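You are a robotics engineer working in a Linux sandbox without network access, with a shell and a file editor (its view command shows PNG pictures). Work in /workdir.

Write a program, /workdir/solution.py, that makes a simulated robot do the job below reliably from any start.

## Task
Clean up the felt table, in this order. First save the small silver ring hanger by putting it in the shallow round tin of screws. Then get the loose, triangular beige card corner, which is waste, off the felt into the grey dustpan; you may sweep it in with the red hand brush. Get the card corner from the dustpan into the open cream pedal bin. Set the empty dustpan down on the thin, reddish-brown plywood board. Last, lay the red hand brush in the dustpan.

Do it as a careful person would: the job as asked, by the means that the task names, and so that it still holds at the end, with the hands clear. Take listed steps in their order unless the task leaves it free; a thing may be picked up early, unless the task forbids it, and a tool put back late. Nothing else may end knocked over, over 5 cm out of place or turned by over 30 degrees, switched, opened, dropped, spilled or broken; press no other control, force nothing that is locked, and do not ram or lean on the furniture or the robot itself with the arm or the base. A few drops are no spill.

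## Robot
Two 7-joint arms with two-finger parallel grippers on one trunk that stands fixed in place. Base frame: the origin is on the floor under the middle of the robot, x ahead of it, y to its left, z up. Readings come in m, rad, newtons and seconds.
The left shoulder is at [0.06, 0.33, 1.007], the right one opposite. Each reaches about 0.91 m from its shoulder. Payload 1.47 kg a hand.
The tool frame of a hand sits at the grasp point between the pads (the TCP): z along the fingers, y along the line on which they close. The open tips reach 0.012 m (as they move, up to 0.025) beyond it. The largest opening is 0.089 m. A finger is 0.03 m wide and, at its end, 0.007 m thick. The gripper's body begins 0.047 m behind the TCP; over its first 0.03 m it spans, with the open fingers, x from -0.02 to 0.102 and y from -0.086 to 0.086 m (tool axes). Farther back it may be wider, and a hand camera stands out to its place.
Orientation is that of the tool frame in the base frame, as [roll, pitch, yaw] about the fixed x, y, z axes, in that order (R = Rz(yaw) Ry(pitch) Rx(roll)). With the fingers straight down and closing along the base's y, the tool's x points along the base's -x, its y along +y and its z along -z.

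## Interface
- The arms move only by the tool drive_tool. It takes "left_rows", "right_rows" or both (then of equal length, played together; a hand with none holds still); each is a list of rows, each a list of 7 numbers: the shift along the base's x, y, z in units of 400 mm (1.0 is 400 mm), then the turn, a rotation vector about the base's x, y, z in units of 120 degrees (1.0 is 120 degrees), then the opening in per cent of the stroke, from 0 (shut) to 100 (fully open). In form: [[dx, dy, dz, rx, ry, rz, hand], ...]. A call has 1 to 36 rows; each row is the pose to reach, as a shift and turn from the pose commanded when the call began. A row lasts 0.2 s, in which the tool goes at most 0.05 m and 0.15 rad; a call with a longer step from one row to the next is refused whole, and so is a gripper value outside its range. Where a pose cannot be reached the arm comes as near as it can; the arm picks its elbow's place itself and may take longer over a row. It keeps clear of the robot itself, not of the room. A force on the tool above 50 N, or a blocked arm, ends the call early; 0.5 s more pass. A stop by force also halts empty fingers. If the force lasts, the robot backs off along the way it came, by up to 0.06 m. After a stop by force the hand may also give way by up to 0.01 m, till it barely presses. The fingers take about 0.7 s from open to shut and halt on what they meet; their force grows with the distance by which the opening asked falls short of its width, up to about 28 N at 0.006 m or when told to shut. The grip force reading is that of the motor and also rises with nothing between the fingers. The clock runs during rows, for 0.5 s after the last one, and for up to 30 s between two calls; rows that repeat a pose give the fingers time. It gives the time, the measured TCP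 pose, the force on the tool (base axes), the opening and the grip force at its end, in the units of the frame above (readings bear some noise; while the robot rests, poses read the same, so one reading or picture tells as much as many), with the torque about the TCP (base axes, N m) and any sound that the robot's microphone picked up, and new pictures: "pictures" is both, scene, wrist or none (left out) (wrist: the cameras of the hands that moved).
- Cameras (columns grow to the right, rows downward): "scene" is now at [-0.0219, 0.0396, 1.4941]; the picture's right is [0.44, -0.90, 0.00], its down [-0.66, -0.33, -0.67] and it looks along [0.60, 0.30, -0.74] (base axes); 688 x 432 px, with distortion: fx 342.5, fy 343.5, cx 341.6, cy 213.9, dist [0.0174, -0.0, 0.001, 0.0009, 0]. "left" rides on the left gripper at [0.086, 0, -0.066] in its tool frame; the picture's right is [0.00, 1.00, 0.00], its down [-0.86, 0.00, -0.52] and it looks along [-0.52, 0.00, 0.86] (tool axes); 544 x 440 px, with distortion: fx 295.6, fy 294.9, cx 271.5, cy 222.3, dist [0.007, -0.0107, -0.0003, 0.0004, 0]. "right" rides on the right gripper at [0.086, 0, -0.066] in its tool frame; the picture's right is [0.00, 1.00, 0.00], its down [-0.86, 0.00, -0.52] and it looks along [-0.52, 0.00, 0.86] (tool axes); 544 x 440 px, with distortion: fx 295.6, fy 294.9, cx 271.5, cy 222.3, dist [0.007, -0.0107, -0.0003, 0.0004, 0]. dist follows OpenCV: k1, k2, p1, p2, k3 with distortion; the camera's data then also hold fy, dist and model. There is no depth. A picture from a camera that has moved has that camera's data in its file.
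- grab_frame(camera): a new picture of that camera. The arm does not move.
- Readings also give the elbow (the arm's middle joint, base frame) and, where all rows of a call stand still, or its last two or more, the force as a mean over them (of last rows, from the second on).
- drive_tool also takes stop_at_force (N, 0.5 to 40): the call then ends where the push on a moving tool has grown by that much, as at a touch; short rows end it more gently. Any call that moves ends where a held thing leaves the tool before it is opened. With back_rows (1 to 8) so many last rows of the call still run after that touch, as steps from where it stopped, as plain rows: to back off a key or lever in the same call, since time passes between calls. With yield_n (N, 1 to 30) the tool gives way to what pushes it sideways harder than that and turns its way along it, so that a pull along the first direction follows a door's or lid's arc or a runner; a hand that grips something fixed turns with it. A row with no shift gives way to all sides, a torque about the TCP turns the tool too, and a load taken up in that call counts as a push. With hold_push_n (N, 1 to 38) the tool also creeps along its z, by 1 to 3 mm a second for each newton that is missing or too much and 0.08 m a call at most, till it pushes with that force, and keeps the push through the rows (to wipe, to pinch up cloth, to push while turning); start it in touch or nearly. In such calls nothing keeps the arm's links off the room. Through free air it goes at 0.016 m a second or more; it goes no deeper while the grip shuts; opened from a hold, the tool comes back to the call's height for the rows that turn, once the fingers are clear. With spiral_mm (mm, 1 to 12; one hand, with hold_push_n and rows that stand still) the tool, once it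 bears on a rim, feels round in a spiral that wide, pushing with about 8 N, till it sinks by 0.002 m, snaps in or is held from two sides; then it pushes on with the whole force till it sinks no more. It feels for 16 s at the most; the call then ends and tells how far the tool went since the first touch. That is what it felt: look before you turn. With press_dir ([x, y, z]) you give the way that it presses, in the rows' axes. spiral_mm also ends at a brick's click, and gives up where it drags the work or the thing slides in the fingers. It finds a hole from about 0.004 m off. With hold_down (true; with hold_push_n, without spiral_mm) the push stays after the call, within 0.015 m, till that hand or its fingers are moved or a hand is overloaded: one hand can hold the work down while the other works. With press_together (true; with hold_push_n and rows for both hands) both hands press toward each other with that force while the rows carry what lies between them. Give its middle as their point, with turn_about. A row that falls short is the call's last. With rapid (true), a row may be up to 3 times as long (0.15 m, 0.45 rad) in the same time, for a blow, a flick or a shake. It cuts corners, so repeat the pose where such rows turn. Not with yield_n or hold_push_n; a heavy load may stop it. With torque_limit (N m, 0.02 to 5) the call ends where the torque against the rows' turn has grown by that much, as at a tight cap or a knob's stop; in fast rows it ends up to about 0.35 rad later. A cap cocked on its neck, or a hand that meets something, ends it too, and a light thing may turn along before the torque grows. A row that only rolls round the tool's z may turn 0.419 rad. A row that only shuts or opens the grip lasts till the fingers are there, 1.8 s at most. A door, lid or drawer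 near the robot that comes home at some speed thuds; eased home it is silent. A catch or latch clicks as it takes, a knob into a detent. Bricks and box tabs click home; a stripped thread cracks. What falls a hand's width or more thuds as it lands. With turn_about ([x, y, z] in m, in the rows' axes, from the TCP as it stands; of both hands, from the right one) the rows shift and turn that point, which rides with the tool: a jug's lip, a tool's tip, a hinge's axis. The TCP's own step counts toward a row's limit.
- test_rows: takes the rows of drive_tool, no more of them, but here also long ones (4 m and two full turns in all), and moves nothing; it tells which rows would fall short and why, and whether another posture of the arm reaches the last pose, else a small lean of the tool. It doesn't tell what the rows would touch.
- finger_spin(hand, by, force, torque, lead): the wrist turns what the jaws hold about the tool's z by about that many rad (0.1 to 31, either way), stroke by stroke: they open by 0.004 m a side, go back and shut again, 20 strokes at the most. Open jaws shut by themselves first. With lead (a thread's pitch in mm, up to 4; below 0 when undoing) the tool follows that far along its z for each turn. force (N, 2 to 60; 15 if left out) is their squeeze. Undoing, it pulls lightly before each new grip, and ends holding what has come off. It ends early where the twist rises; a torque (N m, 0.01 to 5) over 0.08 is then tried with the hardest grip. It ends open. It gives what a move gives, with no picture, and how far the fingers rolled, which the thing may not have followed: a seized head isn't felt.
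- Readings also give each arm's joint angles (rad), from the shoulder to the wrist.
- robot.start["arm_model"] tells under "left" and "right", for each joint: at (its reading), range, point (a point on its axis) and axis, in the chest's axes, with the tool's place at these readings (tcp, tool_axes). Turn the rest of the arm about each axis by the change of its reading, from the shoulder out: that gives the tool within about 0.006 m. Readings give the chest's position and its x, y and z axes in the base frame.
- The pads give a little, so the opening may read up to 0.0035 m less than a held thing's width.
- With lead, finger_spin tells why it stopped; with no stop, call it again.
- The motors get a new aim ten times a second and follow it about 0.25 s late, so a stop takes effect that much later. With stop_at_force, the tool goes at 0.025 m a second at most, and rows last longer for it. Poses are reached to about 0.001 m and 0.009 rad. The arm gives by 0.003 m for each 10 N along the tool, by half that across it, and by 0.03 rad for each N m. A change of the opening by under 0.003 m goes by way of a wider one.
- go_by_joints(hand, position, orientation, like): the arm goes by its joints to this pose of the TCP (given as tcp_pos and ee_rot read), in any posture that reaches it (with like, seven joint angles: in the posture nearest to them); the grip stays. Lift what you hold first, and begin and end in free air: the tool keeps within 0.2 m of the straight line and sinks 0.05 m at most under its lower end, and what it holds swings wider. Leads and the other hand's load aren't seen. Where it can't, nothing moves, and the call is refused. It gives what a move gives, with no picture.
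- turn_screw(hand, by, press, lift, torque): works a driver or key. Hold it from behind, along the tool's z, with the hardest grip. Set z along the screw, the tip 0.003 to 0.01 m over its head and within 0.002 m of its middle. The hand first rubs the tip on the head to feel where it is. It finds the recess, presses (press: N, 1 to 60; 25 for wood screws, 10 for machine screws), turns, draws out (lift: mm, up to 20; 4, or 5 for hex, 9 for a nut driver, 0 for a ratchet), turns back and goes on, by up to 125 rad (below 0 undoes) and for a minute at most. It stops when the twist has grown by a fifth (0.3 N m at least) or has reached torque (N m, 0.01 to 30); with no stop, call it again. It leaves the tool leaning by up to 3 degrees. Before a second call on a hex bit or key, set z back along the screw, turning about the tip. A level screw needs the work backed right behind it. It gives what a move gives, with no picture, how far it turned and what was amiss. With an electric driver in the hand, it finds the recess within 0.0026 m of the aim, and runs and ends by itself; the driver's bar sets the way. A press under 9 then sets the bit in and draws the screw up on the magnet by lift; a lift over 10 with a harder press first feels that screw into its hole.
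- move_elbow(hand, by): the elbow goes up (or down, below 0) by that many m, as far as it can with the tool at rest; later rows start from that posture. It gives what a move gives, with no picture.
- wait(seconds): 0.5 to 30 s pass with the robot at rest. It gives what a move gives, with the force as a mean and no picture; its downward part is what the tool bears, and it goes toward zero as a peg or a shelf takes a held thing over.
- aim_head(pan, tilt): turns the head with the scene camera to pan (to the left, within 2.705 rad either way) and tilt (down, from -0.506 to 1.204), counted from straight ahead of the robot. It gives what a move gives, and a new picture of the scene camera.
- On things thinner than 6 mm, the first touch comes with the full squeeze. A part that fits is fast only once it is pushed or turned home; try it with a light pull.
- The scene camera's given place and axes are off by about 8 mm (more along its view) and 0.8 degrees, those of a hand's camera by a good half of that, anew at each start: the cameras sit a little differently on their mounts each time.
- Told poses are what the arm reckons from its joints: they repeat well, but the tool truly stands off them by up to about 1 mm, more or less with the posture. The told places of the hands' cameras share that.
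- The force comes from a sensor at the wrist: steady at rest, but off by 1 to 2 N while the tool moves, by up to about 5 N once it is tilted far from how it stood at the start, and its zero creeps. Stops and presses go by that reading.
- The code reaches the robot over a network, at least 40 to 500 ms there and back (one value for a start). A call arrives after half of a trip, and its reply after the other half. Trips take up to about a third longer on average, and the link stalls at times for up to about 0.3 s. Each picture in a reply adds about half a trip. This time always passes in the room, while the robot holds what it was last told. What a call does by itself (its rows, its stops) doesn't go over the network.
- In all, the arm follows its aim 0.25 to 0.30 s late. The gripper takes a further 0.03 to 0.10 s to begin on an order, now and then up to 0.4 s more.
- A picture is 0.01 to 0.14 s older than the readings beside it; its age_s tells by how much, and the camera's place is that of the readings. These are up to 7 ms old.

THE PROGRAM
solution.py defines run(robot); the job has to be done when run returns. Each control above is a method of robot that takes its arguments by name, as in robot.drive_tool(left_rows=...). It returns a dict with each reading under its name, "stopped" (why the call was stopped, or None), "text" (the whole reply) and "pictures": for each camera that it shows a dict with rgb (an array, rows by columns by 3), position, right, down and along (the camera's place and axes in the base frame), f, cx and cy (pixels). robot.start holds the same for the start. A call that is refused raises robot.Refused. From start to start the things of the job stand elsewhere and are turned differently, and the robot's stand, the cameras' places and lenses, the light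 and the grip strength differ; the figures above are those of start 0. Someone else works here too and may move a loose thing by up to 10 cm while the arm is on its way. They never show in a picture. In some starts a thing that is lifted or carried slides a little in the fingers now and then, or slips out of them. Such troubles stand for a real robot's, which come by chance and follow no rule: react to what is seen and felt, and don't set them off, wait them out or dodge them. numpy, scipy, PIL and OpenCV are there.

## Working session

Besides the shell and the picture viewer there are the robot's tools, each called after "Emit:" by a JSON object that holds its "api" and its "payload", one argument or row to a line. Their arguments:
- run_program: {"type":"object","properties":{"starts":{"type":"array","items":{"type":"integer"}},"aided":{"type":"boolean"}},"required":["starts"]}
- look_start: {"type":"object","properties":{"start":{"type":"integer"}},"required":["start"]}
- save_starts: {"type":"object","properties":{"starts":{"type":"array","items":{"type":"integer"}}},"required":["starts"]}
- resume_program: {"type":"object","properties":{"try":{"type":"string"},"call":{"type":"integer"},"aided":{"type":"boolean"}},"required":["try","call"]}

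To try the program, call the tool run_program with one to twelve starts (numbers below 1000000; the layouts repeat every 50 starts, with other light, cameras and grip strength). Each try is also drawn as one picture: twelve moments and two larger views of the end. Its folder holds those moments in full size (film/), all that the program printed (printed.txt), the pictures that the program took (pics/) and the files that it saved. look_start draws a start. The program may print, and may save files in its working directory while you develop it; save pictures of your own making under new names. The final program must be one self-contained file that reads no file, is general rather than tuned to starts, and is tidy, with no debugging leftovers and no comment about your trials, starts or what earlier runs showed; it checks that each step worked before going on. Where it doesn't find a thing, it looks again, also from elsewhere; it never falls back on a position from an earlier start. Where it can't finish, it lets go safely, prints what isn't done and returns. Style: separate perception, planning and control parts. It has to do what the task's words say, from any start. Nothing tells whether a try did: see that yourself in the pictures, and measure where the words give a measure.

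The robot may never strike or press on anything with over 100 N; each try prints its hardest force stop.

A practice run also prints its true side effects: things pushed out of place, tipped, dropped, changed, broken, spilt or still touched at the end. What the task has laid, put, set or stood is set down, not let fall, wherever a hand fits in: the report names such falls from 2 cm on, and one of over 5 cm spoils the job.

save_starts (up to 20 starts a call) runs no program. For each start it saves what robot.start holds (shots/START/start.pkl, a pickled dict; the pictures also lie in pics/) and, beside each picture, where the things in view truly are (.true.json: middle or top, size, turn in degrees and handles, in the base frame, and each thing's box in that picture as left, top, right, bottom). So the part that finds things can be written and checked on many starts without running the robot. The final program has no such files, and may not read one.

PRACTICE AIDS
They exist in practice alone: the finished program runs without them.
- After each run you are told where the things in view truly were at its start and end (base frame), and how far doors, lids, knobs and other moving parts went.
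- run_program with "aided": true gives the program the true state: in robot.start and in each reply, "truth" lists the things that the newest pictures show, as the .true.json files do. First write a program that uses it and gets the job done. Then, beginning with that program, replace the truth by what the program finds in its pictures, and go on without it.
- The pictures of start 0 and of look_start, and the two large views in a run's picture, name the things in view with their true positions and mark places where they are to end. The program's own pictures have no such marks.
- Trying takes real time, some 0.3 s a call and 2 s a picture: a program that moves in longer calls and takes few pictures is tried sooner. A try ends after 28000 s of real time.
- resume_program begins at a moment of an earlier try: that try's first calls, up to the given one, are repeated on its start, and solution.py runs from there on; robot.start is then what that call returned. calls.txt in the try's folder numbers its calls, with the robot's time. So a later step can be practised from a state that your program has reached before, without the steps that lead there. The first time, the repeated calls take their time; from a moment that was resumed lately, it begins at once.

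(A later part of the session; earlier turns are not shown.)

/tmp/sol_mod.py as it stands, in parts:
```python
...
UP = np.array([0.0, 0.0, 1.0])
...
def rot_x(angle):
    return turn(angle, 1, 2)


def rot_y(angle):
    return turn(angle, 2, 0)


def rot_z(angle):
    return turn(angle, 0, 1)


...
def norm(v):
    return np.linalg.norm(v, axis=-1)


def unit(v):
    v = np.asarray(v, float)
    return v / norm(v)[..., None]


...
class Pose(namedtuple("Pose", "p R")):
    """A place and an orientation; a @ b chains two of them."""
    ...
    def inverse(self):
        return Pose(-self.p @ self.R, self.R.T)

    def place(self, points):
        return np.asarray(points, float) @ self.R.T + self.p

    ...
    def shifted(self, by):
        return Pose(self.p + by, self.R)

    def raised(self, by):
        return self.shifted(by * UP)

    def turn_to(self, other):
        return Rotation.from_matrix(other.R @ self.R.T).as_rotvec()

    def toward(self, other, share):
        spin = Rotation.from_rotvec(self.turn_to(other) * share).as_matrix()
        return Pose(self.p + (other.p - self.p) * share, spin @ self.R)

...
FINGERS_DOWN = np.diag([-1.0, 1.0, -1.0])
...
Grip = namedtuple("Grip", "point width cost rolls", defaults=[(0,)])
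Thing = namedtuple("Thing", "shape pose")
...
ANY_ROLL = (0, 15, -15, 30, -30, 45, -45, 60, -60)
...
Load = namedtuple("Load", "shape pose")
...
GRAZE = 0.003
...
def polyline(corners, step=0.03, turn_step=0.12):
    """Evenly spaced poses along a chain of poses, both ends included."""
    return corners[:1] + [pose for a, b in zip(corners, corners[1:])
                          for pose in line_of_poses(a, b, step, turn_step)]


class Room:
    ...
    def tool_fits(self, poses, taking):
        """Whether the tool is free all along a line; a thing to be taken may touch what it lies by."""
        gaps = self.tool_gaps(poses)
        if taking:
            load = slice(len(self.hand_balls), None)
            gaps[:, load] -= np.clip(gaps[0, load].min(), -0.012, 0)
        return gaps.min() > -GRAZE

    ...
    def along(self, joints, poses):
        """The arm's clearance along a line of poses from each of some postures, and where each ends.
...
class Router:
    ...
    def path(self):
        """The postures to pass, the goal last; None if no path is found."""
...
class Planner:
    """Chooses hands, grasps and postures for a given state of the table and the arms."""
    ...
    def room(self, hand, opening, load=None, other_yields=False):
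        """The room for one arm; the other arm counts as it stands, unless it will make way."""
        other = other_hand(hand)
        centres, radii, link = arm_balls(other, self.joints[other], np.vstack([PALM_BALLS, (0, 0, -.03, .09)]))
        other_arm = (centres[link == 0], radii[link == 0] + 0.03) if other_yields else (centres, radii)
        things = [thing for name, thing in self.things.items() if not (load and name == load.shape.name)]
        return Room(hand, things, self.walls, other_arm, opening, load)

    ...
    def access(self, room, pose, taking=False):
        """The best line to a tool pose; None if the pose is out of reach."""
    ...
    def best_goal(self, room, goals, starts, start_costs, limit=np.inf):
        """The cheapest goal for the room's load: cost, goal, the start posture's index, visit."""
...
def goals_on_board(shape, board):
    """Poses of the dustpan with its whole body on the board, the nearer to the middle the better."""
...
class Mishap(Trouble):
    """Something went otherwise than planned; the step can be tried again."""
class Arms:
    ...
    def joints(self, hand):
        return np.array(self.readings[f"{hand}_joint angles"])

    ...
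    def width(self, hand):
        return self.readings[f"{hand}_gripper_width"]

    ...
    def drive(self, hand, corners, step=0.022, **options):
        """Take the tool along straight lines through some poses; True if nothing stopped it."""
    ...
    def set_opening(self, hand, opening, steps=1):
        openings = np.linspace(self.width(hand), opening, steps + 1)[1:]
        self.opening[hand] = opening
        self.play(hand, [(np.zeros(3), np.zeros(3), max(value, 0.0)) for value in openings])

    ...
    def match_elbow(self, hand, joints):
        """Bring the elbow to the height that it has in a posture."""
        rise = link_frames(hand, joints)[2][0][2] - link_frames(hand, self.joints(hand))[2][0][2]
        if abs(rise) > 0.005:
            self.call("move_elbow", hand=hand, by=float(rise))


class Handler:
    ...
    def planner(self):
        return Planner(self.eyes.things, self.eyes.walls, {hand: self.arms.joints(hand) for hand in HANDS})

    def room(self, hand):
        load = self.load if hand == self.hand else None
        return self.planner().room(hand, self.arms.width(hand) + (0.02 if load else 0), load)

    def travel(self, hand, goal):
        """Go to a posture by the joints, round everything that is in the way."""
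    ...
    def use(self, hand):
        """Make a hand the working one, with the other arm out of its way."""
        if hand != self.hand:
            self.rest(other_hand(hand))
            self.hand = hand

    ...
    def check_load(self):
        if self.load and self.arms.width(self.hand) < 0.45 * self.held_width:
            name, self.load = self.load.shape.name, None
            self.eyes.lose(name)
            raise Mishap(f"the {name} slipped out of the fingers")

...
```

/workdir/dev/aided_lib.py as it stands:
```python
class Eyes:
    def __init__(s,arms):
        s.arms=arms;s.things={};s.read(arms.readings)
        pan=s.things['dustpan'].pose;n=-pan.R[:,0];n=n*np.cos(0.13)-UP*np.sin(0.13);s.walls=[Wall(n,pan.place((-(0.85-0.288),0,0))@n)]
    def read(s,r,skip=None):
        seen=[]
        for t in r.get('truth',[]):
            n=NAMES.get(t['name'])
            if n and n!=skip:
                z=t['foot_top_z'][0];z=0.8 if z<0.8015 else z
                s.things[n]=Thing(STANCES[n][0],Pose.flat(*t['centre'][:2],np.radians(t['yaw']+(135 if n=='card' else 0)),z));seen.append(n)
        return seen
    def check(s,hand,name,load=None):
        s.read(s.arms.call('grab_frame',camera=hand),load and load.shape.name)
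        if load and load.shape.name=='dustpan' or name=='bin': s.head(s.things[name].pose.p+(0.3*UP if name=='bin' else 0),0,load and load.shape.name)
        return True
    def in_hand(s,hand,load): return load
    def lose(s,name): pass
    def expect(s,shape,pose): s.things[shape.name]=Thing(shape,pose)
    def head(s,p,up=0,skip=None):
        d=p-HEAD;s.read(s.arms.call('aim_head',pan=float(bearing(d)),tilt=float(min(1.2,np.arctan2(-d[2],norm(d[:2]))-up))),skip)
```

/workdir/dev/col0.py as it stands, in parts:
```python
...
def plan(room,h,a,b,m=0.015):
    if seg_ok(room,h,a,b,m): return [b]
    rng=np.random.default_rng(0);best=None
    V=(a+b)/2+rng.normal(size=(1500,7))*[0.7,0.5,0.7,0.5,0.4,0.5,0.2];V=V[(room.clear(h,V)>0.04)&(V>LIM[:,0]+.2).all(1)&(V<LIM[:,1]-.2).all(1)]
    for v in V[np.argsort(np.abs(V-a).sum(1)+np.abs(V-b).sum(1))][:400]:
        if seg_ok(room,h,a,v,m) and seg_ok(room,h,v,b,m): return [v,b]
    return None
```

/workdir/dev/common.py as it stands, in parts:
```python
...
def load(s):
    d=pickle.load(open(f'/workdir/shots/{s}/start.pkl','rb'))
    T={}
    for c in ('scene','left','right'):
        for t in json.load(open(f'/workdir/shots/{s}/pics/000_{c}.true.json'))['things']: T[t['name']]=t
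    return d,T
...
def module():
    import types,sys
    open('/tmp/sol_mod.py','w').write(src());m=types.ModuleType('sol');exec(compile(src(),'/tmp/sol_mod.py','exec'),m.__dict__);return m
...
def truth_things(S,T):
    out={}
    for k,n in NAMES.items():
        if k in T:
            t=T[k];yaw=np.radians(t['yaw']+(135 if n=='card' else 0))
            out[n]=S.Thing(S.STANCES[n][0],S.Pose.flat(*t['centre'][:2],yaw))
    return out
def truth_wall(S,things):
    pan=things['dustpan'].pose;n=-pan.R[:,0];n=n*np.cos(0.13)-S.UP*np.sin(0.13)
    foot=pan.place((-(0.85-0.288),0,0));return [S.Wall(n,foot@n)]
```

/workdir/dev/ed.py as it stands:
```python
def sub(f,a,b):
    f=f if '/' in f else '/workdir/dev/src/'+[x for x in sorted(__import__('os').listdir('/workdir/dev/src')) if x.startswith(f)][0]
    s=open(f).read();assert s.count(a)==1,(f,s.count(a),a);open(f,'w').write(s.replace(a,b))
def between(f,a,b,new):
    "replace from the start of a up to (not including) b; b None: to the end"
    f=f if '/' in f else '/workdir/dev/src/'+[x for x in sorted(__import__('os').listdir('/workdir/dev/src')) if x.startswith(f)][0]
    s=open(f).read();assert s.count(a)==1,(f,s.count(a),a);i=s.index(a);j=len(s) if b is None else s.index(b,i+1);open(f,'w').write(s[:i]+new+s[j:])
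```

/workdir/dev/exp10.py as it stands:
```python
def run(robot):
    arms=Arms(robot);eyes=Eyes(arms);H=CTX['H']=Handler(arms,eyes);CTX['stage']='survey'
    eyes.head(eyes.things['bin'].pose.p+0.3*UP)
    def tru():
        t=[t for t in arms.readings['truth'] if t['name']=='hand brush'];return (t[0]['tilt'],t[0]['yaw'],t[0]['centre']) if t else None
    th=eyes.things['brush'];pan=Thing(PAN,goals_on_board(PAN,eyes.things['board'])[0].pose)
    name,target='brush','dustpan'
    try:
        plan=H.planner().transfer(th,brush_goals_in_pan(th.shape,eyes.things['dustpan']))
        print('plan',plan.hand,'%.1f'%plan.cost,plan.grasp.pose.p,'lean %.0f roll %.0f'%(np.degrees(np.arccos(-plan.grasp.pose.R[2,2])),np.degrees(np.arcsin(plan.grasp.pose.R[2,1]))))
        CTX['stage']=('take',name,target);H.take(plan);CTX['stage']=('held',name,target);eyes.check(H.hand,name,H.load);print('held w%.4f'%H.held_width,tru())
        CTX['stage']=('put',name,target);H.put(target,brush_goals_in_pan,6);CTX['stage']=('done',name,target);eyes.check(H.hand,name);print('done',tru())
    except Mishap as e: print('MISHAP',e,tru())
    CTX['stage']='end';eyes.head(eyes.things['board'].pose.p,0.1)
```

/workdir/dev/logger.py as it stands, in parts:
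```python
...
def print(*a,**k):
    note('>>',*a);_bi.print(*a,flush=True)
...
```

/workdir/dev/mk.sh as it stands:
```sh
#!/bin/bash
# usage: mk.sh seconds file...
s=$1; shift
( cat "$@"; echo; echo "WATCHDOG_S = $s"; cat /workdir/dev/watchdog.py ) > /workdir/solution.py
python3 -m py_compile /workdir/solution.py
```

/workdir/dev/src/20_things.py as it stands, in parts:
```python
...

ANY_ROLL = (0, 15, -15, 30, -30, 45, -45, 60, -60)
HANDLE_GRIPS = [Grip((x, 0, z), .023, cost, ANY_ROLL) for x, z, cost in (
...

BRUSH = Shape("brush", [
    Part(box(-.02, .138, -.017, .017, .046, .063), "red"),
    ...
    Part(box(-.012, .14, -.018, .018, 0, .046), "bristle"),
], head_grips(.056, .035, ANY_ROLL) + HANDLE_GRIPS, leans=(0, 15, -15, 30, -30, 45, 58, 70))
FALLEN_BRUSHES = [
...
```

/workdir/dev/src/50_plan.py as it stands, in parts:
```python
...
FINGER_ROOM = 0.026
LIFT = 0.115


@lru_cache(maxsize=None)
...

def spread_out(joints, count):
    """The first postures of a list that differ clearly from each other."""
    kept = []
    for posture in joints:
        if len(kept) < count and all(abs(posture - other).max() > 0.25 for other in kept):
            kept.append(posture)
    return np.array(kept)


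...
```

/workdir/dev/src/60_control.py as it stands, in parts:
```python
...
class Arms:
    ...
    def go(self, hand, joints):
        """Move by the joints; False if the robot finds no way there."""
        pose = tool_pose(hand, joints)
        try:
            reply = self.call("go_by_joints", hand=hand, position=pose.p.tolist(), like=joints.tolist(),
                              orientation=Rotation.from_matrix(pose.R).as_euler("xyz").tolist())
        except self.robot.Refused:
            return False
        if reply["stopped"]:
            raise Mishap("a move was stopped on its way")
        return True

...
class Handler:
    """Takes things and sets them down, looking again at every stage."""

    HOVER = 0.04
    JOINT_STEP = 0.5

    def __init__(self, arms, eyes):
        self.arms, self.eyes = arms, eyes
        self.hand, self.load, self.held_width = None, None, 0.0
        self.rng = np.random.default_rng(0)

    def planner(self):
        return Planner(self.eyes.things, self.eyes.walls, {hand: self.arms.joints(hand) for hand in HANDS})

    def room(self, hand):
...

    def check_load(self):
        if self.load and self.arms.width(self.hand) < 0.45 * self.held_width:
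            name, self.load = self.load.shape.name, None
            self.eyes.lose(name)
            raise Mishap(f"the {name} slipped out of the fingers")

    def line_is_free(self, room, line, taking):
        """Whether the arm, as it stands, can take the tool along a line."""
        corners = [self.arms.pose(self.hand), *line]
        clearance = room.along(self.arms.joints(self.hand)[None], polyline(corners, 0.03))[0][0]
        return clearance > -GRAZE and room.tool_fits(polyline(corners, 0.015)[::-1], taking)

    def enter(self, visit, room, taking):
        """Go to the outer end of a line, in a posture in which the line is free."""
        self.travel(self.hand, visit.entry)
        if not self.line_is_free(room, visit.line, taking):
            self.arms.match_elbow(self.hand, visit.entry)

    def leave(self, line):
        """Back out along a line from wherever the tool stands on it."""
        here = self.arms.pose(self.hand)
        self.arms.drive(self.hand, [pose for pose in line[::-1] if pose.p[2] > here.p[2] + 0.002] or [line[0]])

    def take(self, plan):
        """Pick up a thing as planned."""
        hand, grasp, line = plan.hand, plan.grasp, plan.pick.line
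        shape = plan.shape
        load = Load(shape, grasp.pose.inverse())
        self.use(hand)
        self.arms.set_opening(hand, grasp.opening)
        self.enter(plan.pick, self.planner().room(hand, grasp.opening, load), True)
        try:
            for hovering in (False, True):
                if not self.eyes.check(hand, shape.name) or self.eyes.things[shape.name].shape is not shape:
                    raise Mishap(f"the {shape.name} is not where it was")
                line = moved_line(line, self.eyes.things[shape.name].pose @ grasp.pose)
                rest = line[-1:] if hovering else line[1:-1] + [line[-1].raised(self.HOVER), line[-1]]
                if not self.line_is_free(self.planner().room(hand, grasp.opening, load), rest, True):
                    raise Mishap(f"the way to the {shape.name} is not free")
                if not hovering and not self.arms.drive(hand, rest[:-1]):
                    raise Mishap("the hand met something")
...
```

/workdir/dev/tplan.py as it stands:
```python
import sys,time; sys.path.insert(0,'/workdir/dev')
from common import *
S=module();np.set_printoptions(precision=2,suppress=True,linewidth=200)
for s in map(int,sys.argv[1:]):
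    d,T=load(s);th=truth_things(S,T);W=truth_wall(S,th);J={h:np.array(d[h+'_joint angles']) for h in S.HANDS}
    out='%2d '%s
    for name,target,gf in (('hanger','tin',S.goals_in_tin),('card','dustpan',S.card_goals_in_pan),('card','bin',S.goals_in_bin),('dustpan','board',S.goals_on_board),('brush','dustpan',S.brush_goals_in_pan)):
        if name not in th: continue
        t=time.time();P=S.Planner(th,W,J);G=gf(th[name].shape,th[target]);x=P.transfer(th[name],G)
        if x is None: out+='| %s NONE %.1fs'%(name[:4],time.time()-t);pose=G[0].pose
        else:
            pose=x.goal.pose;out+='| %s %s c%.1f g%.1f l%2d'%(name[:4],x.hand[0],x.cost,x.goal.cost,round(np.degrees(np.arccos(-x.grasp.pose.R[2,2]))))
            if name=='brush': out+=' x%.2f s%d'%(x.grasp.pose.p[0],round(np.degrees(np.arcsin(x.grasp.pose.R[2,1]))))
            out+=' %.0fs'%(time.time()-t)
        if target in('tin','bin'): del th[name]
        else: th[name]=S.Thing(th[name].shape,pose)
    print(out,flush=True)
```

Emit:
{"api": "run_program", "payload": {
  "starts": [17,32,38,35,26,16],
  "aided": true
}}

```text
start 17: the program ran to its end; ended at 27 s after 17 calls; force stops 0; side effects: none; picture: runs/015_start17/film.png
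truly, at the start (base frame, m): picture hanger middle [0.489, 0.33, 0.807], turned 0.0 degrees; screw tin middle [0.445, -0.064, 0.807], turned 167.0 degrees; card corner middle [0.281, -0.125, 0.813], turned 3.0 degrees; dustpan middle [0.37, 0.238, 0.832], turned -90.0 degrees; pedal bin middle [0.367, 0.601, 0.972], turned 165.0 degrees; plywood backing board middle [0.743, 0.344, 0.802], turned 7.0 degrees; hand brush middle [0.932, 0.649, 0.839], turned 157.0 degrees; pedal bin lid middle [0.328, 0.458, 1.274], turned to 94.0 degrees (shut 0.0, open 94.0)
truly, at the end (base frame, m): screw tin middle [0.445, -0.064, 0.807], turned 167.0 degrees; dustpan middle [0.37, 0.238, 0.832], turned -90.0 degrees; pedal bin middle [0.367, 0.601, 0.972], turned 165.0 degrees; plywood backing board middle [0.743, 0.344, 0.802], turned 7.0 degrees; hand brush middle [0.952, 0.707, 0.818], turned 169.0 degrees; garden painting middle [0.744, 0.858, 1.222], turned 0.0 degrees
truly, parts that move: pedal bin lid turns from 0 (shut) to 94 (open) degrees: 94 at the start, 94 to 94 on the way, 94 at the end; stapler base turns from 170 (shut) to 0 (open) degrees: 0.2 at the start, 0.2 to 0.2 on the way, 0.2 at the end; stapler handle turns from 0 (shut) to 8 (open) degrees: -0 at the start, -0 to -0 on the way, -0 at the end
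plan left 4.0 [0.078 0.004 0.06 ] lean 52 roll -45
MISHAP the fingers did not get hold of the brush (90, 169.0, [0.952, 0.707, 0.818])

start 32: the program ran to its end; ended at 30 s after 17 calls; force stops 0; side effects: none; picture: runs/015_start32/film.png
truly, at the start (base frame, m): picture hanger middle [0.489, 0.28, 0.807], turned 0.0 degrees; screw tin middle [0.538, -0.153, 0.807], turned -5.0 degrees; card corner middle [0.42, -0.038, 0.813], turned -28.0 degrees; dustpan middle [0.37, 0.188, 0.832], turned -90.0 degrees; pedal bin middle [0.3, 0.507, 0.972], turned -2.0 degrees; plywood backing board middle [0.764, 0.288, 0.802], turned 78.0 degrees; hand brush middle [0.908, 0.598, 0.839], turned 160.0 degrees; pedal bin lid middle [0.304, 0.655, 1.274], turned to 94.0 degrees (shut 0.0, open 94.0)
truly, at the end (base frame, m): picture hanger middle [0.489, 0.28, 0.807], turned 0.0 degrees; screw tin middle [0.538, -0.153, 0.807], turned -5.0 degrees; card corner middle [0.42, -0.038, 0.813], turned -28.0 degrees; dustpan middle [0.37, 0.188, 0.832], turned -90.0 degrees; pedal bin middle [0.3, 0.507, 0.972], turned -2.0 degrees; plywood backing board middle [0.764, 0.288, 0.802], turned 78.0 degrees; hand brush middle [0.941, 0.686, 0.83], turned 163.0 degrees; garden painting middle [0.744, 0.808, 1.222], turned 0.0 degrees
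truly, parts that move: pedal bin lid turns from 0 (shut) to 94 (open) degrees: 94 at the start, 94 to 94 on the way, 94 at the end; stapler base turns from 170 (shut) to 0 (open) degrees: 0.2 at the start, 0.2 to 0.2 on the way, 0.2 at the end; stapler handle turns from 0 (shut) to 8 (open) degrees: -0 at the start, -0 to -0 on the way, -0 at the end
plan left 3.4 [0.078 0.004 0.06 ] lean 52 roll -45
MISHAP the fingers did not get hold of the brush (177, 163.0, [0.941, 0.686, 0.83])

start 38: the program ran to its end; ended at 45 s after 30 calls; force stops 0; side effects: none; picture: runs/015_start38/film.png
truly, at the start (base frame, m): picture hanger middle [0.539, 0.33, 0.807], turned 0.0 degrees; screw tin middle [0.553, -0.041, 0.807], turned -136.0 degrees; card corner middle [0.27, -0.239, 0.813], turned 93.0 degrees; dustpan middle [0.42, 0.238, 0.832], turned -90.0 degrees; pedal bin middle [0.426, 0.592, 0.972], turned 62.0 degrees; plywood backing board middle [0.75, 0.3, 0.802], turned -90.0 degrees; hand brush middle [0.969, 0.616, 0.839], turned 180.0 degrees; pedal bin lid middle [0.295, 0.661, 1.274], turned to 94.0 degrees (shut 0.0, open 94.0)
truly, at the end (base frame, m): screw tin middle [0.553, -0.041, 0.807], turned -136.0 degrees; card corner middle [0.27, -0.239, 0.813], turned 93.0 degrees; dustpan middle [0.42, 0.238, 0.832], turned -90.0 degrees; pedal bin middle [0.426, 0.592, 0.972], turned 62.0 degrees; plywood backing board middle [0.75, 0.3, 0.802], turned -90.0 degrees; hand brush middle [0.407, 0.215, 0.842], turned -46.0 degrees; wood screw middle [0.56, -0.026, 0.806], turned -96.0 degrees; wood screw middle [0.54, -0.036, 0.806], turned -21.0 degrees; wood screw middle [0.565, -0.036, 0.806], turned 56.0 degrees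; wood screw middle [0.548, -0.062, 0.806], turned 135.0 degrees; cardboard strip middle [0.72, 0.007, 0.801], turned -90.0 degrees; pedal middle [0.559, 0.522, 0.839], turned to -0.0 degrees (shut 0.0, open 6.0); rag middle [0.859, 0.004, 0.825], its own corners [[0.839, 0.046, 0.803], [0.946, 0.068, 0.809], [0.924, -0.089, 0.842], [0.809, -0.021, 0.8]], 42% lying open
truly, parts that move: pedal bin lid turns from 0 (shut) to 94 (open) degrees: 94 at the start, 94 to 94 on the way, 94 at the end; stapler base turns from 170 (shut) to 0 (open) degrees: 0.2 at the start, 0.2 to 0.2 on the way, 0.2 at the end; pedal turns from 0 (shut) to 6 (open) degrees: -0 at the start, -0 to -0 on the way, -0 at the end; stapler handle turns from 0 (shut) to 8 (open) degrees: -0 at the start, -0 to -0 on the way, -0 at the end
plan left 3.6 [0.118 0.003 0.06 ] lean 41 roll -30
held w0.0388 (2, 180.0, [0.962, 0.486, 0.952])
done (0, -46.0, [0.407, 0.215, 0.842])

start 35: the program ran to its end; ended at 24 s after 15 calls; force stops 0; side effects: none; picture: runs/015_start35/film.png
truly, at the start (base frame, m): picture hanger middle [0.489, 0.38, 0.807], turned 0.0 degrees; screw tin middle [0.562, 0.139, 0.807], turned 17.0 degrees; card corner middle [0.434, -0.118, 0.813], turned -95.0 degrees; dustpan middle [0.37, 0.288, 0.832], turned -90.0 degrees; pedal bin middle [0.387, 0.656, 0.972], turned 31.0 degrees; plywood backing board middle [0.872, 0.393, 0.802], turned -2.0 degrees; hand brush middle [0.87, 0.688, 0.839], turned -68.0 degrees
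truly, at the end (base frame, m): picture hanger middle [0.489, 0.38, 0.807], turned 0.0 degrees; screw tin middle [0.562, 0.139, 0.807], turned 17.0 degrees; card corner middle [0.434, -0.118, 0.813], turned -95.0 degrees; dustpan middle [0.37, 0.288, 0.832], turned -90.0 degrees; pedal bin middle [0.387, 0.656, 0.972], turned 31.0 degrees; plywood backing board middle [0.872, 0.393, 0.802], turned -2.0 degrees; hand brush middle [0.928, 0.701, 0.818], turned -62.0 degrees; garden painting middle [0.744, 0.908, 1.222], turned 0.0 degrees; red abstract painting middle [1.218, 0.497, 1.049], turned -87.0 degrees
truly, parts that move: stapler base turns from 170 (shut) to 0 (open) degrees: 0.2 at the start, 0.2 to 0.2 on the way, 0.2 at the end; pedal turns from 0 (shut) to 6 (open) degrees: -0 at the start, -0 to -0 on the way, -0 at the end
plan left 4.1 [-0.038 -0.005  0.064] lean 61 roll -60
MISHAP the hand did not get down to the brush (90, -62.0, [0.928, 0.701, 0.818])

start 26: the program ran to its end; ended at 31 s after 17 calls; force stops 0; side effects: none; picture: runs/015_start26/film.png
truly, at the start (base frame, m): picture hanger middle [0.489, 0.38, 0.807], turned 0.0 degrees; screw tin middle [0.482, -0.033, 0.807], turned -19.0 degrees; card corner middle [0.382, -0.156, 0.813], turned -48.0 degrees; dustpan middle [0.37, 0.288, 0.832], turned -90.0 degrees; pedal bin middle [0.387, 0.668, 0.972], turned -102.0 degrees; plywood backing board middle [0.788, 0.427, 0.802], turned -12.0 degrees; hand brush middle [0.766, 0.733, 0.839], turned -23.0 degrees
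truly, at the end (base frame, m): screw tin middle [0.482, -0.033, 0.807], turned -19.0 degrees; card corner middle [0.382, -0.156, 0.813], turned -48.0 degrees; dustpan middle [0.37, 0.288, 0.832], turned -90.0 degrees; pedal bin middle [0.387, 0.668, 0.972], turned -102.0 degrees; plywood backing board middle [0.788, 0.427, 0.802], turned -12.0 degrees; hand brush middle [0.783, 0.77, 0.818], turned -17.0 degrees; pedal bin lid middle [0.532, 0.637, 1.274], turned to 94.0 degrees (shut 0.0, open 94.0); garden painting middle [0.744, 0.908, 1.222], turned 0.0 degrees; red abstract painting middle [1.218, 0.497, 1.049], turned -87.0 degrees
truly, parts that move: pedal bin lid turns from 0 (shut) to 94 (open) degrees: 94 at the start, 94 to 94 on the way, 94 at the end; stapler base turns from 170 (shut) to 0 (open) degrees: 0.2 at the start, 0.2 to 0.2 on the way, 0.2 at the end
plan left 3.2 [ 0.035 -0.004  0.06 ] lean 45 roll -45
MISHAP the fingers did not get hold of the brush (90, -17.0, [0.783, 0.77, 0.818])

start 16: the program ran to its end; ended at 34 s after 17 calls; force stops 0; side effects: none; picture: runs/015_start16/film.png
truly, at the start (base frame, m): picture hanger middle [0.489, 0.28, 0.807], turned 0.0 degrees; screw tin middle [0.509, -0.139, 0.807], turned -85.0 degrees; card corner middle [0.406, -0.14, 0.813], turned 14.0 degrees; dustpan middle [0.37, 0.188, 0.832], turned -90.0 degrees; pedal bin middle [0.398, 0.565, 0.972], turned 78.0 degrees; plywood backing board middle [0.7, 0.25, 0.802], turned -90.0 degrees; hand brush middle [0.818, 0.587, 0.839], turned -57.0 degrees; pedal bin lid middle [0.253, 0.595, 1.274], turned to 94.0 degrees (shut 0.0, open 94.0)
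truly, at the end (base frame, m): picture hanger middle [0.489, 0.28, 0.807], turned 0.0 degrees; screw tin middle [0.509, -0.139, 0.807], turned -85.0 degrees; card corner middle [0.406, -0.14, 0.813], turned 14.0 degrees; dustpan middle [0.37, 0.188, 0.832], turned -90.0 degrees; pedal bin middle [0.398, 0.565, 0.972], turned 78.0 degrees; plywood backing board middle [0.7, 0.25, 0.802], turned -90.0 degrees; hand brush middle [0.861, 0.607, 0.818], turned -51.0 degrees; garden painting middle [0.744, 0.808, 1.222], turned 0.0 degrees; red abstract painting middle [1.218, 0.397, 1.049], turned -87.0 degrees
truly, parts that move: pedal bin lid turns from 0 (shut) to 94 (open) degrees: 94 at the start, 94 to 94 on the way, 94 at the end; pedal turns from 0 (shut) to 6 (open) degrees: -0 at the start, -0 to -0 on the way, -0 at the end; stapler base turns from 170 (shut) to 0 (open) degrees: 0.2 at the start, 0.2 to 0.2 on the way, 0.2 at the end
plan left 2.8 [ 0.037 -0.004  0.06 ] lean 47 roll -45
MISHAP the fingers did not get hold of the brush (90, -51.0, [0.861, 0.607, 0.818])
```

```bash
cd /workdir && for s in 17 26 38; do grep -E "drive" runs/015_start$s/log.txt | sed -E 's/; the commanded.*now//; s/stopped (in row [0-9]+ )?\(\w+ hand\)/\1/' | cut -c1-170 | sed -n 2,5p; echo; done
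```

```text
 11   16.0 drive l p[0.858 0.675 0.9  ] w0.0767 F[-0.8  0.2  0.9] 
 13   18.6 drive l p[0.86  0.677 0.86 ] w0.0767 F[-0.2  0.4  0.3] 
 14   21.8 drive l p[0.86  0.677 0.859] w0.0000 F[-0.6  0.4 -0.1]  [brush (0.952, 0.707, 0.818, 169.0, 90) rel[ 0.025 -0.016  0.101]]
 15   23.3 drive l p[0.86  0.677 0.859] w0.0764 F[-0.6  0.3  0. ] 

 11   18.8 drive l p[0.797 0.716 0.899] w0.0768 F[-0.3 -0.5  0.8] 
 13   21.2 drive l p[0.797 0.714 0.861] w0.0768 F[-0.5 -0.4  0.9] 
 14   24.3 drive l p[0.798 0.717 0.873] w0.0000 F[-2.3  1.2 13.7]  [brush (0.779, 0.763, 0.832, -23.0, 3) rel[-0.036  0.005  0.053]]
 15   27.1 drive l p[0.798 0.718 0.879] w0.0768 F[-0.3 -0.4  0.6]  [brush (0.783, 0.77, 0.818, -17.0, 90) rel[-0.034  0.016  0.072]]

 11   17.2 drive l p[0.851 0.614 0.9  ] w0.0708 F[-1.7  1.9 -0.1] 
 13   19.8 drive l p[0.852 0.613 0.861] w0.0708 F[-1.9  1.6 -0.1] 
 14   22.7 drive l p[0.852 0.613 0.861] w0.0388 F[-1.6  1.5 -0.3]  [brush (0.969, 0.616, 0.839, 180.0, 2) rel[0.091 0.008 0.077]]
 15   25.5 drive l p[0.844 0.483 0.976] w0.0388 F[-2.1  1.5 -2.8]  [brush (0.962, 0.486, 0.953, 180.0, 2) rel[0.091 0.008 0.077]]
```

```bash
cd /workdir && cat > /tmp/t.py <<'EOF'
import sys; sys.path.insert(0,'/workdir/dev')
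from common import *
S=module();from itertools import product
for s in (17,32,38,2,0):
    d,T=load(s);th=truth_things(S,T);W=truth_wall(S,th);J={h:np.array(d[h+'_joint angles']) for h in S.HANDS}
    for n in('hanger','card'): del th[n]
    th['dustpan']=S.Thing(S.PAN,S.goals_on_board(S.PAN,th['board'])[0].pose) if s else th['dustpan']
    P=S.Planner(th,W,J);b=th['brush'].pose;print(s)
    for roll in (0,15,22,30):
        o='  roll %2d:'%roll
        for skew in (0,10,20,30,40,50):
            ok=[]
            for x,lean,flip,sg in product((.128,.1),(15,30,38,45,52,60,68,75),(0,np.pi),(1,-1)):
                R=S.rot_z(np.radians(skew*sg))@S.rot_x(np.radians(roll*sg*-1))@S.rot_z(flip)@S.FINGERS_DOWN@S.rot_y(np.radians(lean))
                for rs in (1,-1):
                    R=S.rot_z(np.radians(skew*sg))@S.rot_x(np.radians(roll*rs))@S.rot_z(flip)@S.FINGERS_DOWN@S.rot_y(np.radians(lean))
                    g=S.Pose(np.array([x,0,.056])-.008*R[:,2],R);room=P.room('left',.07,S.Load(S.BRUSH,g.inverse()),True)
                    if P.access(room,b@g,True): ok.append((x,lean))
            o+=' s%d%s'%(skew,sorted(set(l for x,l in ok)))
        print(o,flush=True)
EOF
OMP_NUM_THREADS=1 timeout 550 python3 /tmp/t.py
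```

```text
17
  roll  0: s0[] s10[] s20[68] s30[45, 52, 60, 68, 75] s40[38, 45, 52, 60, 68] s50[38, 45, 52, 60, 68, 75]
  roll 15: s0[] s10[] s20[38, 45, 52, 60, 68, 75] s30[38, 45, 52, 60, 68, 75] s40[38, 45, 52, 60, 68, 75] s50[38, 45, 52, 60, 68, 75]
  roll 22: s0[] s10[30, 38, 45, 52, 60] s20[30, 38, 45, 52, 60, 68] s30[30, 38, 45, 52, 60, 68] s40[30, 38, 45, 52, 60, 68] s50[45, 52, 60, 68, 75]
  roll 30: s0[30, 38, 45, 52] s10[30, 38, 45, 52, 60, 68] s20[30, 38, 45, 52, 60, 68] s30[38, 45, 52, 60, 68] s40[38, 45, 52, 60, 68] s50[38, 45, 52, 60, 68, 75]
32
  roll  0: s0[] s10[52, 60, 68] s20[38, 45, 52, 60, 68] s30[38, 45, 52, 60, 68] s40[38, 45, 52, 60, 68, 75] s50[30, 38, 45, 52, 60, 68, 75]
  roll 15: s0[38, 45, 52, 60, 68] s10[30, 38, 45, 52, 60, 68] s20[30, 38, 45, 52, 60, 68] s30[30, 38, 45, 52, 60, 68, 75] s40[30, 38, 45, 52, 60, 68, 75] s50[30, 38, 45, 52, 60, 68, 75]
  roll 22: s0[30, 38, 45, 52, 60, 68] s10[30, 38, 45, 52, 60, 68] s20[30, 38, 45, 52, 60, 68] s30[30, 38, 45, 52, 60, 68] s40[38, 45, 52, 60, 68, 75] s50[30, 38, 45, 52, 60, 68, 75]
  roll 30: s0[15, 30, 38, 45, 52, 60, 68] s10[15, 30, 38, 45, 52, 60, 68] s20[15, 30, 38, 45, 52, 60, 68] s30[15, 30, 38, 45, 52, 60, 68] s40[30, 38, 45, 52, 60, 68, 75] s50[30, 38, 45, 52, 60, 68, 75]
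38
  roll  0: s0[68] s10[52, 60, 68, 75] s20[38, 45, 52, 60, 68] s30[38, 45, 52, 60, 68, 75] s40[38, 45, 52, 60, 68, 75] s50[38, 45, 52, 60, 68]
  roll 15: s0[38, 45, 52, 60, 68] s10[30, 38, 45, 52, 60, 68, 75] s20[30, 38, 45, 52, 60, 68] s30[38, 45, 52, 60, 68, 75] s40[38, 45, 52, 60, 68, 75] s50[38, 45, 52, 60, 68]
  roll 22: s0[30, 38, 45, 52, 60, 68] s10[30, 38, 45, 52, 60, 68] s20[30, 38, 45, 52, 60, 68, 75] s30[38, 45, 52, 60, 68, 75] s40[38, 45, 52, 60, 68, 75] s50[38, 45, 52, 60, 68]
  roll 30: s0[30, 38, 45, 52, 60, 68, 75] s10[30, 38, 45, 52, 60, 68] s20[15, 30, 38, 45, 52, 60, 68, 75] s30[15, 38, 45, 52, 60, 68, 75] s40[45, 52, 60, 68, 75] s50[38, 45, 52, 60, 68]
2
  roll  0: s0[] s10[] s20[60] s30[30, 52, 60, 68, 75] s40[15, 30, 45, 52, 60, 68, 75] s50[15, 30, 38, 45, 52, 60, 68, 75]
  roll 15: s0[15] s10[15, 30, 52] s20[15, 30, 38, 45, 52, 60, 68] s30[15, 30, 38, 45, 52, 60, 68, 75] s40[15, 30, 38, 45, 52, 60, 68, 75] s50[15, 30, 38, 45, 52, 60, 68, 75]
  roll 22: s0[15, 52] s10[15, 30, 38, 45, 52, 60] s20[15, 30, 38, 45, 52, 60, 68] s30[15, 30, 38, 45, 52, 60, 68, 75] s40[15, 30, 38, 45, 52, 60, 68, 75] s50[15, 30, 38, 45, 52, 60, 68, 75]
  roll 30: s0[15, 30, 38, 45, 52] s10[15, 30, 38, 45, 52, 60] s20[15, 30, 38, 45, 52, 60, 68] s30[15, 30, 38, 45, 52, 60, 68, 75] s40[15, 30, 38, 45, 52, 60, 68, 75] s50[15, 30, 38, 45, 52, 60, 68, 75]
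0
  roll  0: s0[] s10[] s20[] s30[] s40[] s50[]
  roll 15: s0[] s10[] s20[] s30[] s40[] s50[]
  roll 22: s0[] s10[] s20[] s30[] s40[] s50[]
  roll 30: s0[] s10[] s20[] s30[] s40[] s50[]
```

```bash
cd /workdir/dev && python3 - <<'EOF'
from ed import *
between('20','ANY_ROLL = ','BRUSH = Shape','''HANDLE_GRIPS = [Grip((x, 0, z), .023, cost, (0, 15, -15, 30, -30, 45, -45, 60, -60)) for x, z, cost in (
    (-.04, .061, .3), (-.08, .063, .9), (-.118, .066, 1.8))]


def head_grips(z, width, rolls=(0,)):
    return [Grip((x, 0, z), width, cost, rolls) for x, cost in ((.035, 0), (.075, .2), (.105, .6), (.125, 1.0))]


''')
sub('20','head_grips(.056, .035, ANY_ROLL)','head_grips(.056, .035, (0, 12, -12, 22, -22, 30, -30))')
sub('50','''def spread_out(joints, count):''','''def hover_line(line, loaded):
    """The poses from the outer end of a line to just short of its inner end.

    A load goes straight down; an empty hand moves square to the line on which its jaws shut.
    """
    jaws = line[-1].R[:, 1]
    if loaded or abs(jaws[2]) < 0.1:
        return line[:-1] + [line[-1].raised(HOVER)]
    hover = line[-1].shifted((HOVER + 0.01) * unit(UP - jaws[2] * jaws))
    return [line[0], hover.raised(0.03), hover]


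def spread_out(joints, count):''')
sub('50','LIFT = 0.115\n','LIFT = 0.115\nHOVER = 0.04\n')
sub('60',"    HOVER = 0.04\n","")
sub('60','''        if reply["stopped"]:
            raise Mishap("a move was stopped on its way")
        return True''','''        if reply["stopped"] and "left the tool" not in reply["stopped"]:
            raise Mishap("a move was stopped on its way")
        return True''')
between('60','    def check_load(self):',None,'''    def check_load(self):
        if self.load and self.arms.width(self.hand) < self.EMPTY:
            shape, pose = self.load.shape, self.arms.pose(self.hand) @ self.load.pose
            self.load = None
            self.eyes.lose(shape.name, pose.place(shape.middle))
            raise Mishap(f"the {shape.name} slipped out of the fingers")

    def line_is_free(self, room, line, taking):
        """Whether the arm, as it stands, can take the tool along a line."""
        corners = [self.arms.pose(self.hand), *line]
        clearance = room.along(self.arms.joints(self.hand)[None], polyline(corners, 0.03))[0][0]
        return clearance > -GRAZE and room.tool_fits(polyline(corners, 0.015)[::-1], taking)

    def enter(self, visit, room, taking):
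        """Go to the outer end of a line, in a posture in which the line is free."""
        self.travel(self.hand, visit.entry)
        if not self.line_is_free(room, visit.line, taking):
            self.arms.match_elbow(self.hand, visit.entry)

    def leave(self, line):
        """Back out along a line from wherever the tool stands on it."""
        here = self.arms.pose(self.hand)
        way = hover_line(line, bool(self.load))[::-1]
        self.arms.drive(self.hand, [pose for pose in way[:-1] if pose.p[2] > here.p[2] + 0.002] + way[-1:])

    def close_in(self, end, force):
        """Go the last short way, and stop at a touch."""
        self.arms.drive(self.hand, [self.arms.pose(self.hand).toward(end, 0.2), end], stop_at_force=force)

    def take(self, plan):
        """Pick up a thing as planned."""
        hand, shape, grasp, line = plan.hand, plan.shape, plan.grasp, plan.pick.line
        load = Load(shape, grasp.pose.inverse())
        self.use(hand)
        self.arms.set_opening(hand, grasp.opening)
        self.enter(plan.pick, self.planner().room(hand, grasp.opening, load), True)
        try:
            for hovering in (False, True):
                if not self.eyes.check(hand, shape.name) or self.eyes.things[shape.name].shape is not shape:
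                    raise Mishap(f"the {shape.name} is not where it was")
                line = moved_line(line, self.eyes.things[shape.name].pose @ grasp.pose)
                if not self.line_is_free(self.planner().room(hand, grasp.opening, load),
                                         line[-1:] if hovering else line[1:], True):
                    raise Mishap(f"the way to the {shape.name} is not free")
                if not hovering and not self.arms.drive(hand, hover_line(line, False)[1:]):
                    raise Mishap("the hand met something")
            self.close_in(line[-1], 4)
            if norm(self.arms.pose(hand).p - line[-1].p) > 0.004:
                raise Mishap(f"the hand did not get down to the {shape.name}")
            self.arms.set_opening(hand, 0.0, steps=2 + int(60 * grasp.opening))
            if not max(0.3 * grasp.width, self.EMPTY) < self.arms.width(hand) < grasp.width + 0.012:
                self.arms.set_opening(hand, grasp.opening)
                raise Mishap(f"the fingers did not get hold of the {shape.name}")
        except Mishap:
            self.leave(line)
            raise
        self.load = load
        self.leave(line)
        self.check_load()

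    def put(self, target, goals_for, touch):
        """Take the load to the best of its goals, and let go of it there."""
        for _ in range(5):
            room = self.room(self.hand)
            seen = self.eyes.things[target]
            found = self.planner().best_goal(room, goals_for(self.load.shape, seen),
                                             self.arms.joints(self.hand)[None], np.zeros(1))
            if not found:
                raise Mishap(f"the {target} is out of reach")
            _, goal, _, visit = found
            self.enter(visit, room, False)
            if self.lower(target, seen.pose.inverse() @ goal.pose, visit.line, touch):
                return
        raise Mishap(f"no way to set the {self.load.shape.name} down")

    def lower(self, target, goal, line, touch):
        """Go down a line to a goal given in the target's frame, and let go; False if that cannot be done."""
        hand = self.hand
        for hovering in (False, True):
            found = self.eyes.check(hand, target, self.load)
            self.check_load()
            aim = self.eyes.things[target].pose @ goal @ self.load.pose.inverse()
            free = found and norm(aim.p - line[-1].p) < 0.035
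            if free:
                line = moved_line(line, aim)
                free = self.line_is_free(self.room(hand), line[-1:] if hovering else line[1:], False)
            if not free or not hovering and not self.arms.drive(hand, hover_line(line, True)[1:]):
                self.leave(line)
                return False
        self.close_in(line[-1].raised(-0.006 if touch else 0), touch or 3)
        self.check_load()
        self.let_go()
        self.leave(line)
        return True

    def let_go(self):
        shape, pose = self.load.shape, self.arms.pose(self.hand) @ self.load.pose
        self.load, width = None, self.arms.width(self.hand)
        self.arms.set_opening(self.hand, width + np.clip(width, 0.015, 0.02), steps=3)
        self.eyes.expect(shape, pose)


def moved_line(line, end):
    """A line shifted and turned to a new end; a large change is a mishap."""
    if norm(end.p - line[-1].p) > 0.035 or norm(line[-1].turn_to(end)) > 0.6:
        raise Mishap("something has moved")
    return [Pose(pose.p + end.p - line[-1].p, end.R) for pose in line]
''')
sub('60',"    JOINT_STEP = 0.5\n","    JOINT_STEP = 0.5\n    EMPTY = 0.0012\n")
sub('60',"self.hand, self.load, self.held_width = None, None, 0.0","self.hand, self.load = None, None")
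sub('/workdir/dev/aided_lib.py',"def lose(s,name)","def lose(s,name,p)")
sub('/workdir/dev/exp10.py',"H.held_width","arms.width(H.hand)")
EOF
cd ..; OMP_NUM_THREADS=1 timeout 500 python3 dev/tplan.py 2 8 17 32 38 35 26 27 16 23 11 13| awk -F'|' '{print $1,$6}'; dev/mk.sh 1200 dev/src/{00_head,10_arm,20_things,50_plan,55_goals,60_control}.py dev/logger.py dev/aided_lib.py dev/exp10.py
```

```text
 2   brus l c2.6 g0.5 l37 x0.04 s22 2s
 8   brus l c4.0 g0.9 l61 x-0.04 s-60 1s
17   brus l c4.3 g0.3 l41 x0.11 s-30 1s
32   brus l c3.4 g0.3 l52 x0.08 s-30 1s
38   brus l c3.8 g0.5 l59 x0.08 s-12 2s
35   brus l c3.6 g0.6 l61 x-0.04 s-60 1s
26   brus l c3.5 g0.3 l47 x-0.04 s45 2s
27   brus l c3.4 g0.6 l47 x-0.04 s-45 1s
16   brus l c2.7 g0.6 l30 x0.07 s-30 1s
23   brus l c2.7 g0.5 l30 x0.07 s-30 2s
11   brus l c1.9 g0.3 l26 x0.03 s-22 0s
13   brus l c1.9 g0.5 l12 x0.04 s-12 2s
```

Emit:
{"api": "run_program", "payload": {
  "starts": [17,35,26,8],
  "aided": true
}}

```text
start 17: the program ran to its end; ended at 48 s after 32 calls; force stops 0; side effects: none; picture: runs/016_start17/film.png
truly, at the start (base frame, m): picture hanger middle [0.489, 0.33, 0.807], turned 0.0 degrees; screw tin middle [0.445, -0.064, 0.807], turned 167.0 degrees; card corner middle [0.281, -0.125, 0.813], turned 3.0 degrees; dustpan middle [0.37, 0.238, 0.832], turned -90.0 degrees; pedal bin middle [0.367, 0.601, 0.972], turned 165.0 degrees; plywood backing board middle [0.743, 0.344, 0.802], turned 7.0 degrees; hand brush middle [0.932, 0.649, 0.839], turned 157.0 degrees; pedal bin lid middle [0.328, 0.458, 1.274], turned to 94.0 degrees (shut 0.0, open 94.0)
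truly, at the end (base frame, m): screw tin middle [0.445, -0.064, 0.807], turned 167.0 degrees; card corner middle [0.281, -0.125, 0.813], turned 3.0 degrees; dustpan middle [0.37, 0.238, 0.832], turned -90.0 degrees; pedal bin middle [0.367, 0.601, 0.972], turned 165.0 degrees; plywood backing board middle [0.743, 0.344, 0.802], turned 7.0 degrees; hand brush middle [0.354, 0.215, 0.842], turned -47.0 degrees; wood screw middle [0.442, -0.051, 0.806], turned -78.0 degrees; wood screw middle [0.461, -0.061, 0.806], turned -153.0 degrees; wood screw middle [0.425, -0.071, 0.806], turned 78.0 degrees; wood screw middle [0.456, -0.071, 0.806], turned -1.0 degrees; cardboard strip middle [0.67, 0.007, 0.801], turned -90.0 degrees; rag middle [0.809, 0.004, 0.825], its own corners [[0.789, 0.046, 0.803], [0.896, 0.068, 0.809], [0.874, -0.089, 0.842], [0.759, -0.021, 0.8]], 42% lying open; pedal bin lid middle [0.328, 0.458, 1.274], turned to 94.0 degrees (shut 0.0, open 94.0)
truly, parts that move: pedal bin lid turns from 0 (shut) to 94 (open) degrees: 94 at the start, 94 to 94 on the way, 94 at the end; stapler base turns from 170 (shut) to 0 (open) degrees: 0.2 at the start, 0.2 to 0.2 on the way, 0.2 at the end; stapler handle turns from 0 (shut) to 8 (open) degrees: -0 at the start, -0 to -0 on the way, -0 at the end
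plan left 4.3 [0.108 0.003 0.06 ] lean 41 roll -30
held w0.0389 (1, 156.0, [0.939, 0.519, 0.953])
done (2, -47.0, [0.354, 0.215, 0.842])

start 35: the program ran to its end; ended at 31 s after 17 calls; force stops 0; side effects: hand brush is still touched; picture: runs/016_start35/film.png
truly, at the start (base frame, m): picture hanger middle [0.489, 0.38, 0.807], turned 0.0 degrees; screw tin middle [0.562, 0.139, 0.807], turned 17.0 degrees; card corner middle [0.434, -0.118, 0.813], turned -95.0 degrees; dustpan middle [0.37, 0.288, 0.832], turned -90.0 degrees; pedal bin middle [0.387, 0.656, 0.972], turned 31.0 degrees; plywood backing board middle [0.872, 0.393, 0.802], turned -2.0 degrees; hand brush middle [0.87, 0.688, 0.839], turned -68.0 degrees
truly, at the end (base frame, m): picture hanger middle [0.489, 0.38, 0.807], turned 0.0 degrees; screw tin middle [0.562, 0.139, 0.807], turned 17.0 degrees; card corner middle [0.434, -0.118, 0.813], turned -95.0 degrees; dustpan middle [0.37, 0.288, 0.832], turned -90.0 degrees; pedal bin middle [0.387, 0.656, 0.972], turned 31.0 degrees; plywood backing board middle [0.872, 0.393, 0.802], turned -2.0 degrees; hand brush middle [0.871, 0.687, 0.955], turned -60.0 degrees; garden painting middle [0.744, 0.908, 1.222], turned 0.0 degrees; red abstract painting middle [1.218, 0.497, 1.049], turned -87.0 degrees
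truly, parts that move: stapler base turns from 170 (shut) to 0 (open) degrees: 0.2 at the start, 0.2 to 0.2 on the way, 0.2 at the end; pedal turns from 0 (shut) to 6 (open) degrees: -0 at the start, -0 to -0 on the way, -0 at the end
plan left 4.1 [-0.038 -0.005  0.064] lean 61 roll -60
held w0.0220 (30, -60.0, [0.871, 0.687, 0.956])
MISHAP no free way for the arm (30, -60.0, [0.871, 0.687, 0.956])

start 26: the program ran to its end; ended at 44 s after 29 calls; force stops 0; side effects: none; picture: runs/016_start26/film.png
truly, at the start (base frame, m): picture hanger middle [0.489, 0.38, 0.807], turned 0.0 degrees; screw tin middle [0.482, -0.033, 0.807], turned -19.0 degrees; card corner middle [0.382, -0.156, 0.813], turned -48.0 degrees; dustpan middle [0.37, 0.288, 0.832], turned -90.0 degrees; pedal bin middle [0.387, 0.668, 0.972], turned -102.0 degrees; plywood backing board middle [0.788, 0.427, 0.802], turned -12.0 degrees; hand brush middle [0.766, 0.733, 0.839], turned -23.0 degrees
truly, at the end (base frame, m): picture hanger middle [0.489, 0.38, 0.807], turned 0.0 degrees; screw tin middle [0.482, -0.033, 0.807], turned -19.0 degrees; card corner middle [0.382, -0.156, 0.813], turned -48.0 degrees; dustpan middle [0.37, 0.288, 0.832], turned -90.0 degrees; pedal bin middle [0.387, 0.668, 0.972], turned -102.0 degrees; plywood backing board middle [0.788, 0.427, 0.802], turned -12.0 degrees; hand brush middle [0.367, 0.275, 0.843], turned -33.0 degrees; pedal middle [0.24, 0.699, 0.839], turned to -0.0 degrees (shut 0.0, open 6.0)
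truly, parts that move: pedal bin lid turns from 0 (shut) to 94 (open) degrees: 94 at the start, 94 to 94 on the way, 94 at the end; stapler base turns from 170 (shut) to 0 (open) degrees: 0.2 at the start, 0.2 to 0.2 on the way, 0.2 at the end; pedal turns from 0 (shut) to 6 (open) degrees: -0 at the start, -0 to -0 on the way, -0 at the end
plan left 3.6 [-0.038 -0.004  0.065] lean 47 roll -45
held w0.0304 (5, -18.0, [0.79, 0.607, 0.953])
done (41, -33.0, [0.367, 0.275, 0.843])

start 8: the program ran to its end; ended at 40 s after 28 calls; force stops 0; side effects: none; picture: runs/016_start8/film.png
truly, at the start (base frame, m): picture hanger middle [0.539, 0.23, 0.807], turned 0.0 degrees; screw tin middle [0.52, -0.109, 0.807], turned -123.0 degrees; card corner middle [0.389, -0.264, 0.813], turned -59.0 degrees; dustpan middle [0.42, 0.138, 0.832], turned -90.0 degrees; pedal bin middle [0.363, 0.488, 0.972], turned -97.0 degrees; plywood backing board middle [0.825, 0.294, 0.802], turned 112.0 degrees; hand brush middle [0.689, 0.647, 0.839], turned 3.0 degrees; pedal bin lid middle [0.51, 0.469, 1.274], turned to 94.0 degrees (shut 0.0, open 94.0)
truly, at the end (base frame, m): picture hanger middle [0.539, 0.23, 0.807], turned 0.0 degrees; screw tin middle [0.52, -0.109, 0.807], turned -123.0 degrees; card corner middle [0.389, -0.264, 0.813], turned -59.0 degrees; dustpan middle [0.42, 0.142, 0.832], turned -89.0 degrees; pedal bin middle [0.363, 0.488, 0.972], turned -97.0 degrees; plywood backing board middle [0.825, 0.294, 0.802], turned 112.0 degrees
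truly, parts that move: pedal bin lid turns from 0 (shut) to 94 (open) degrees: 94 at the start, 94 to 94 on the way, 94 at the end; pedal turns from 0 (shut) to 6 (open) degrees: -0 at the start, -0 to -0 on the way, -0 at the end
plan left 3.8 [-0.038 -0.005  0.064] lean 61 roll -60
held w0.0221 (30, 19.0, [0.689, 0.65, 0.954])
done None
```

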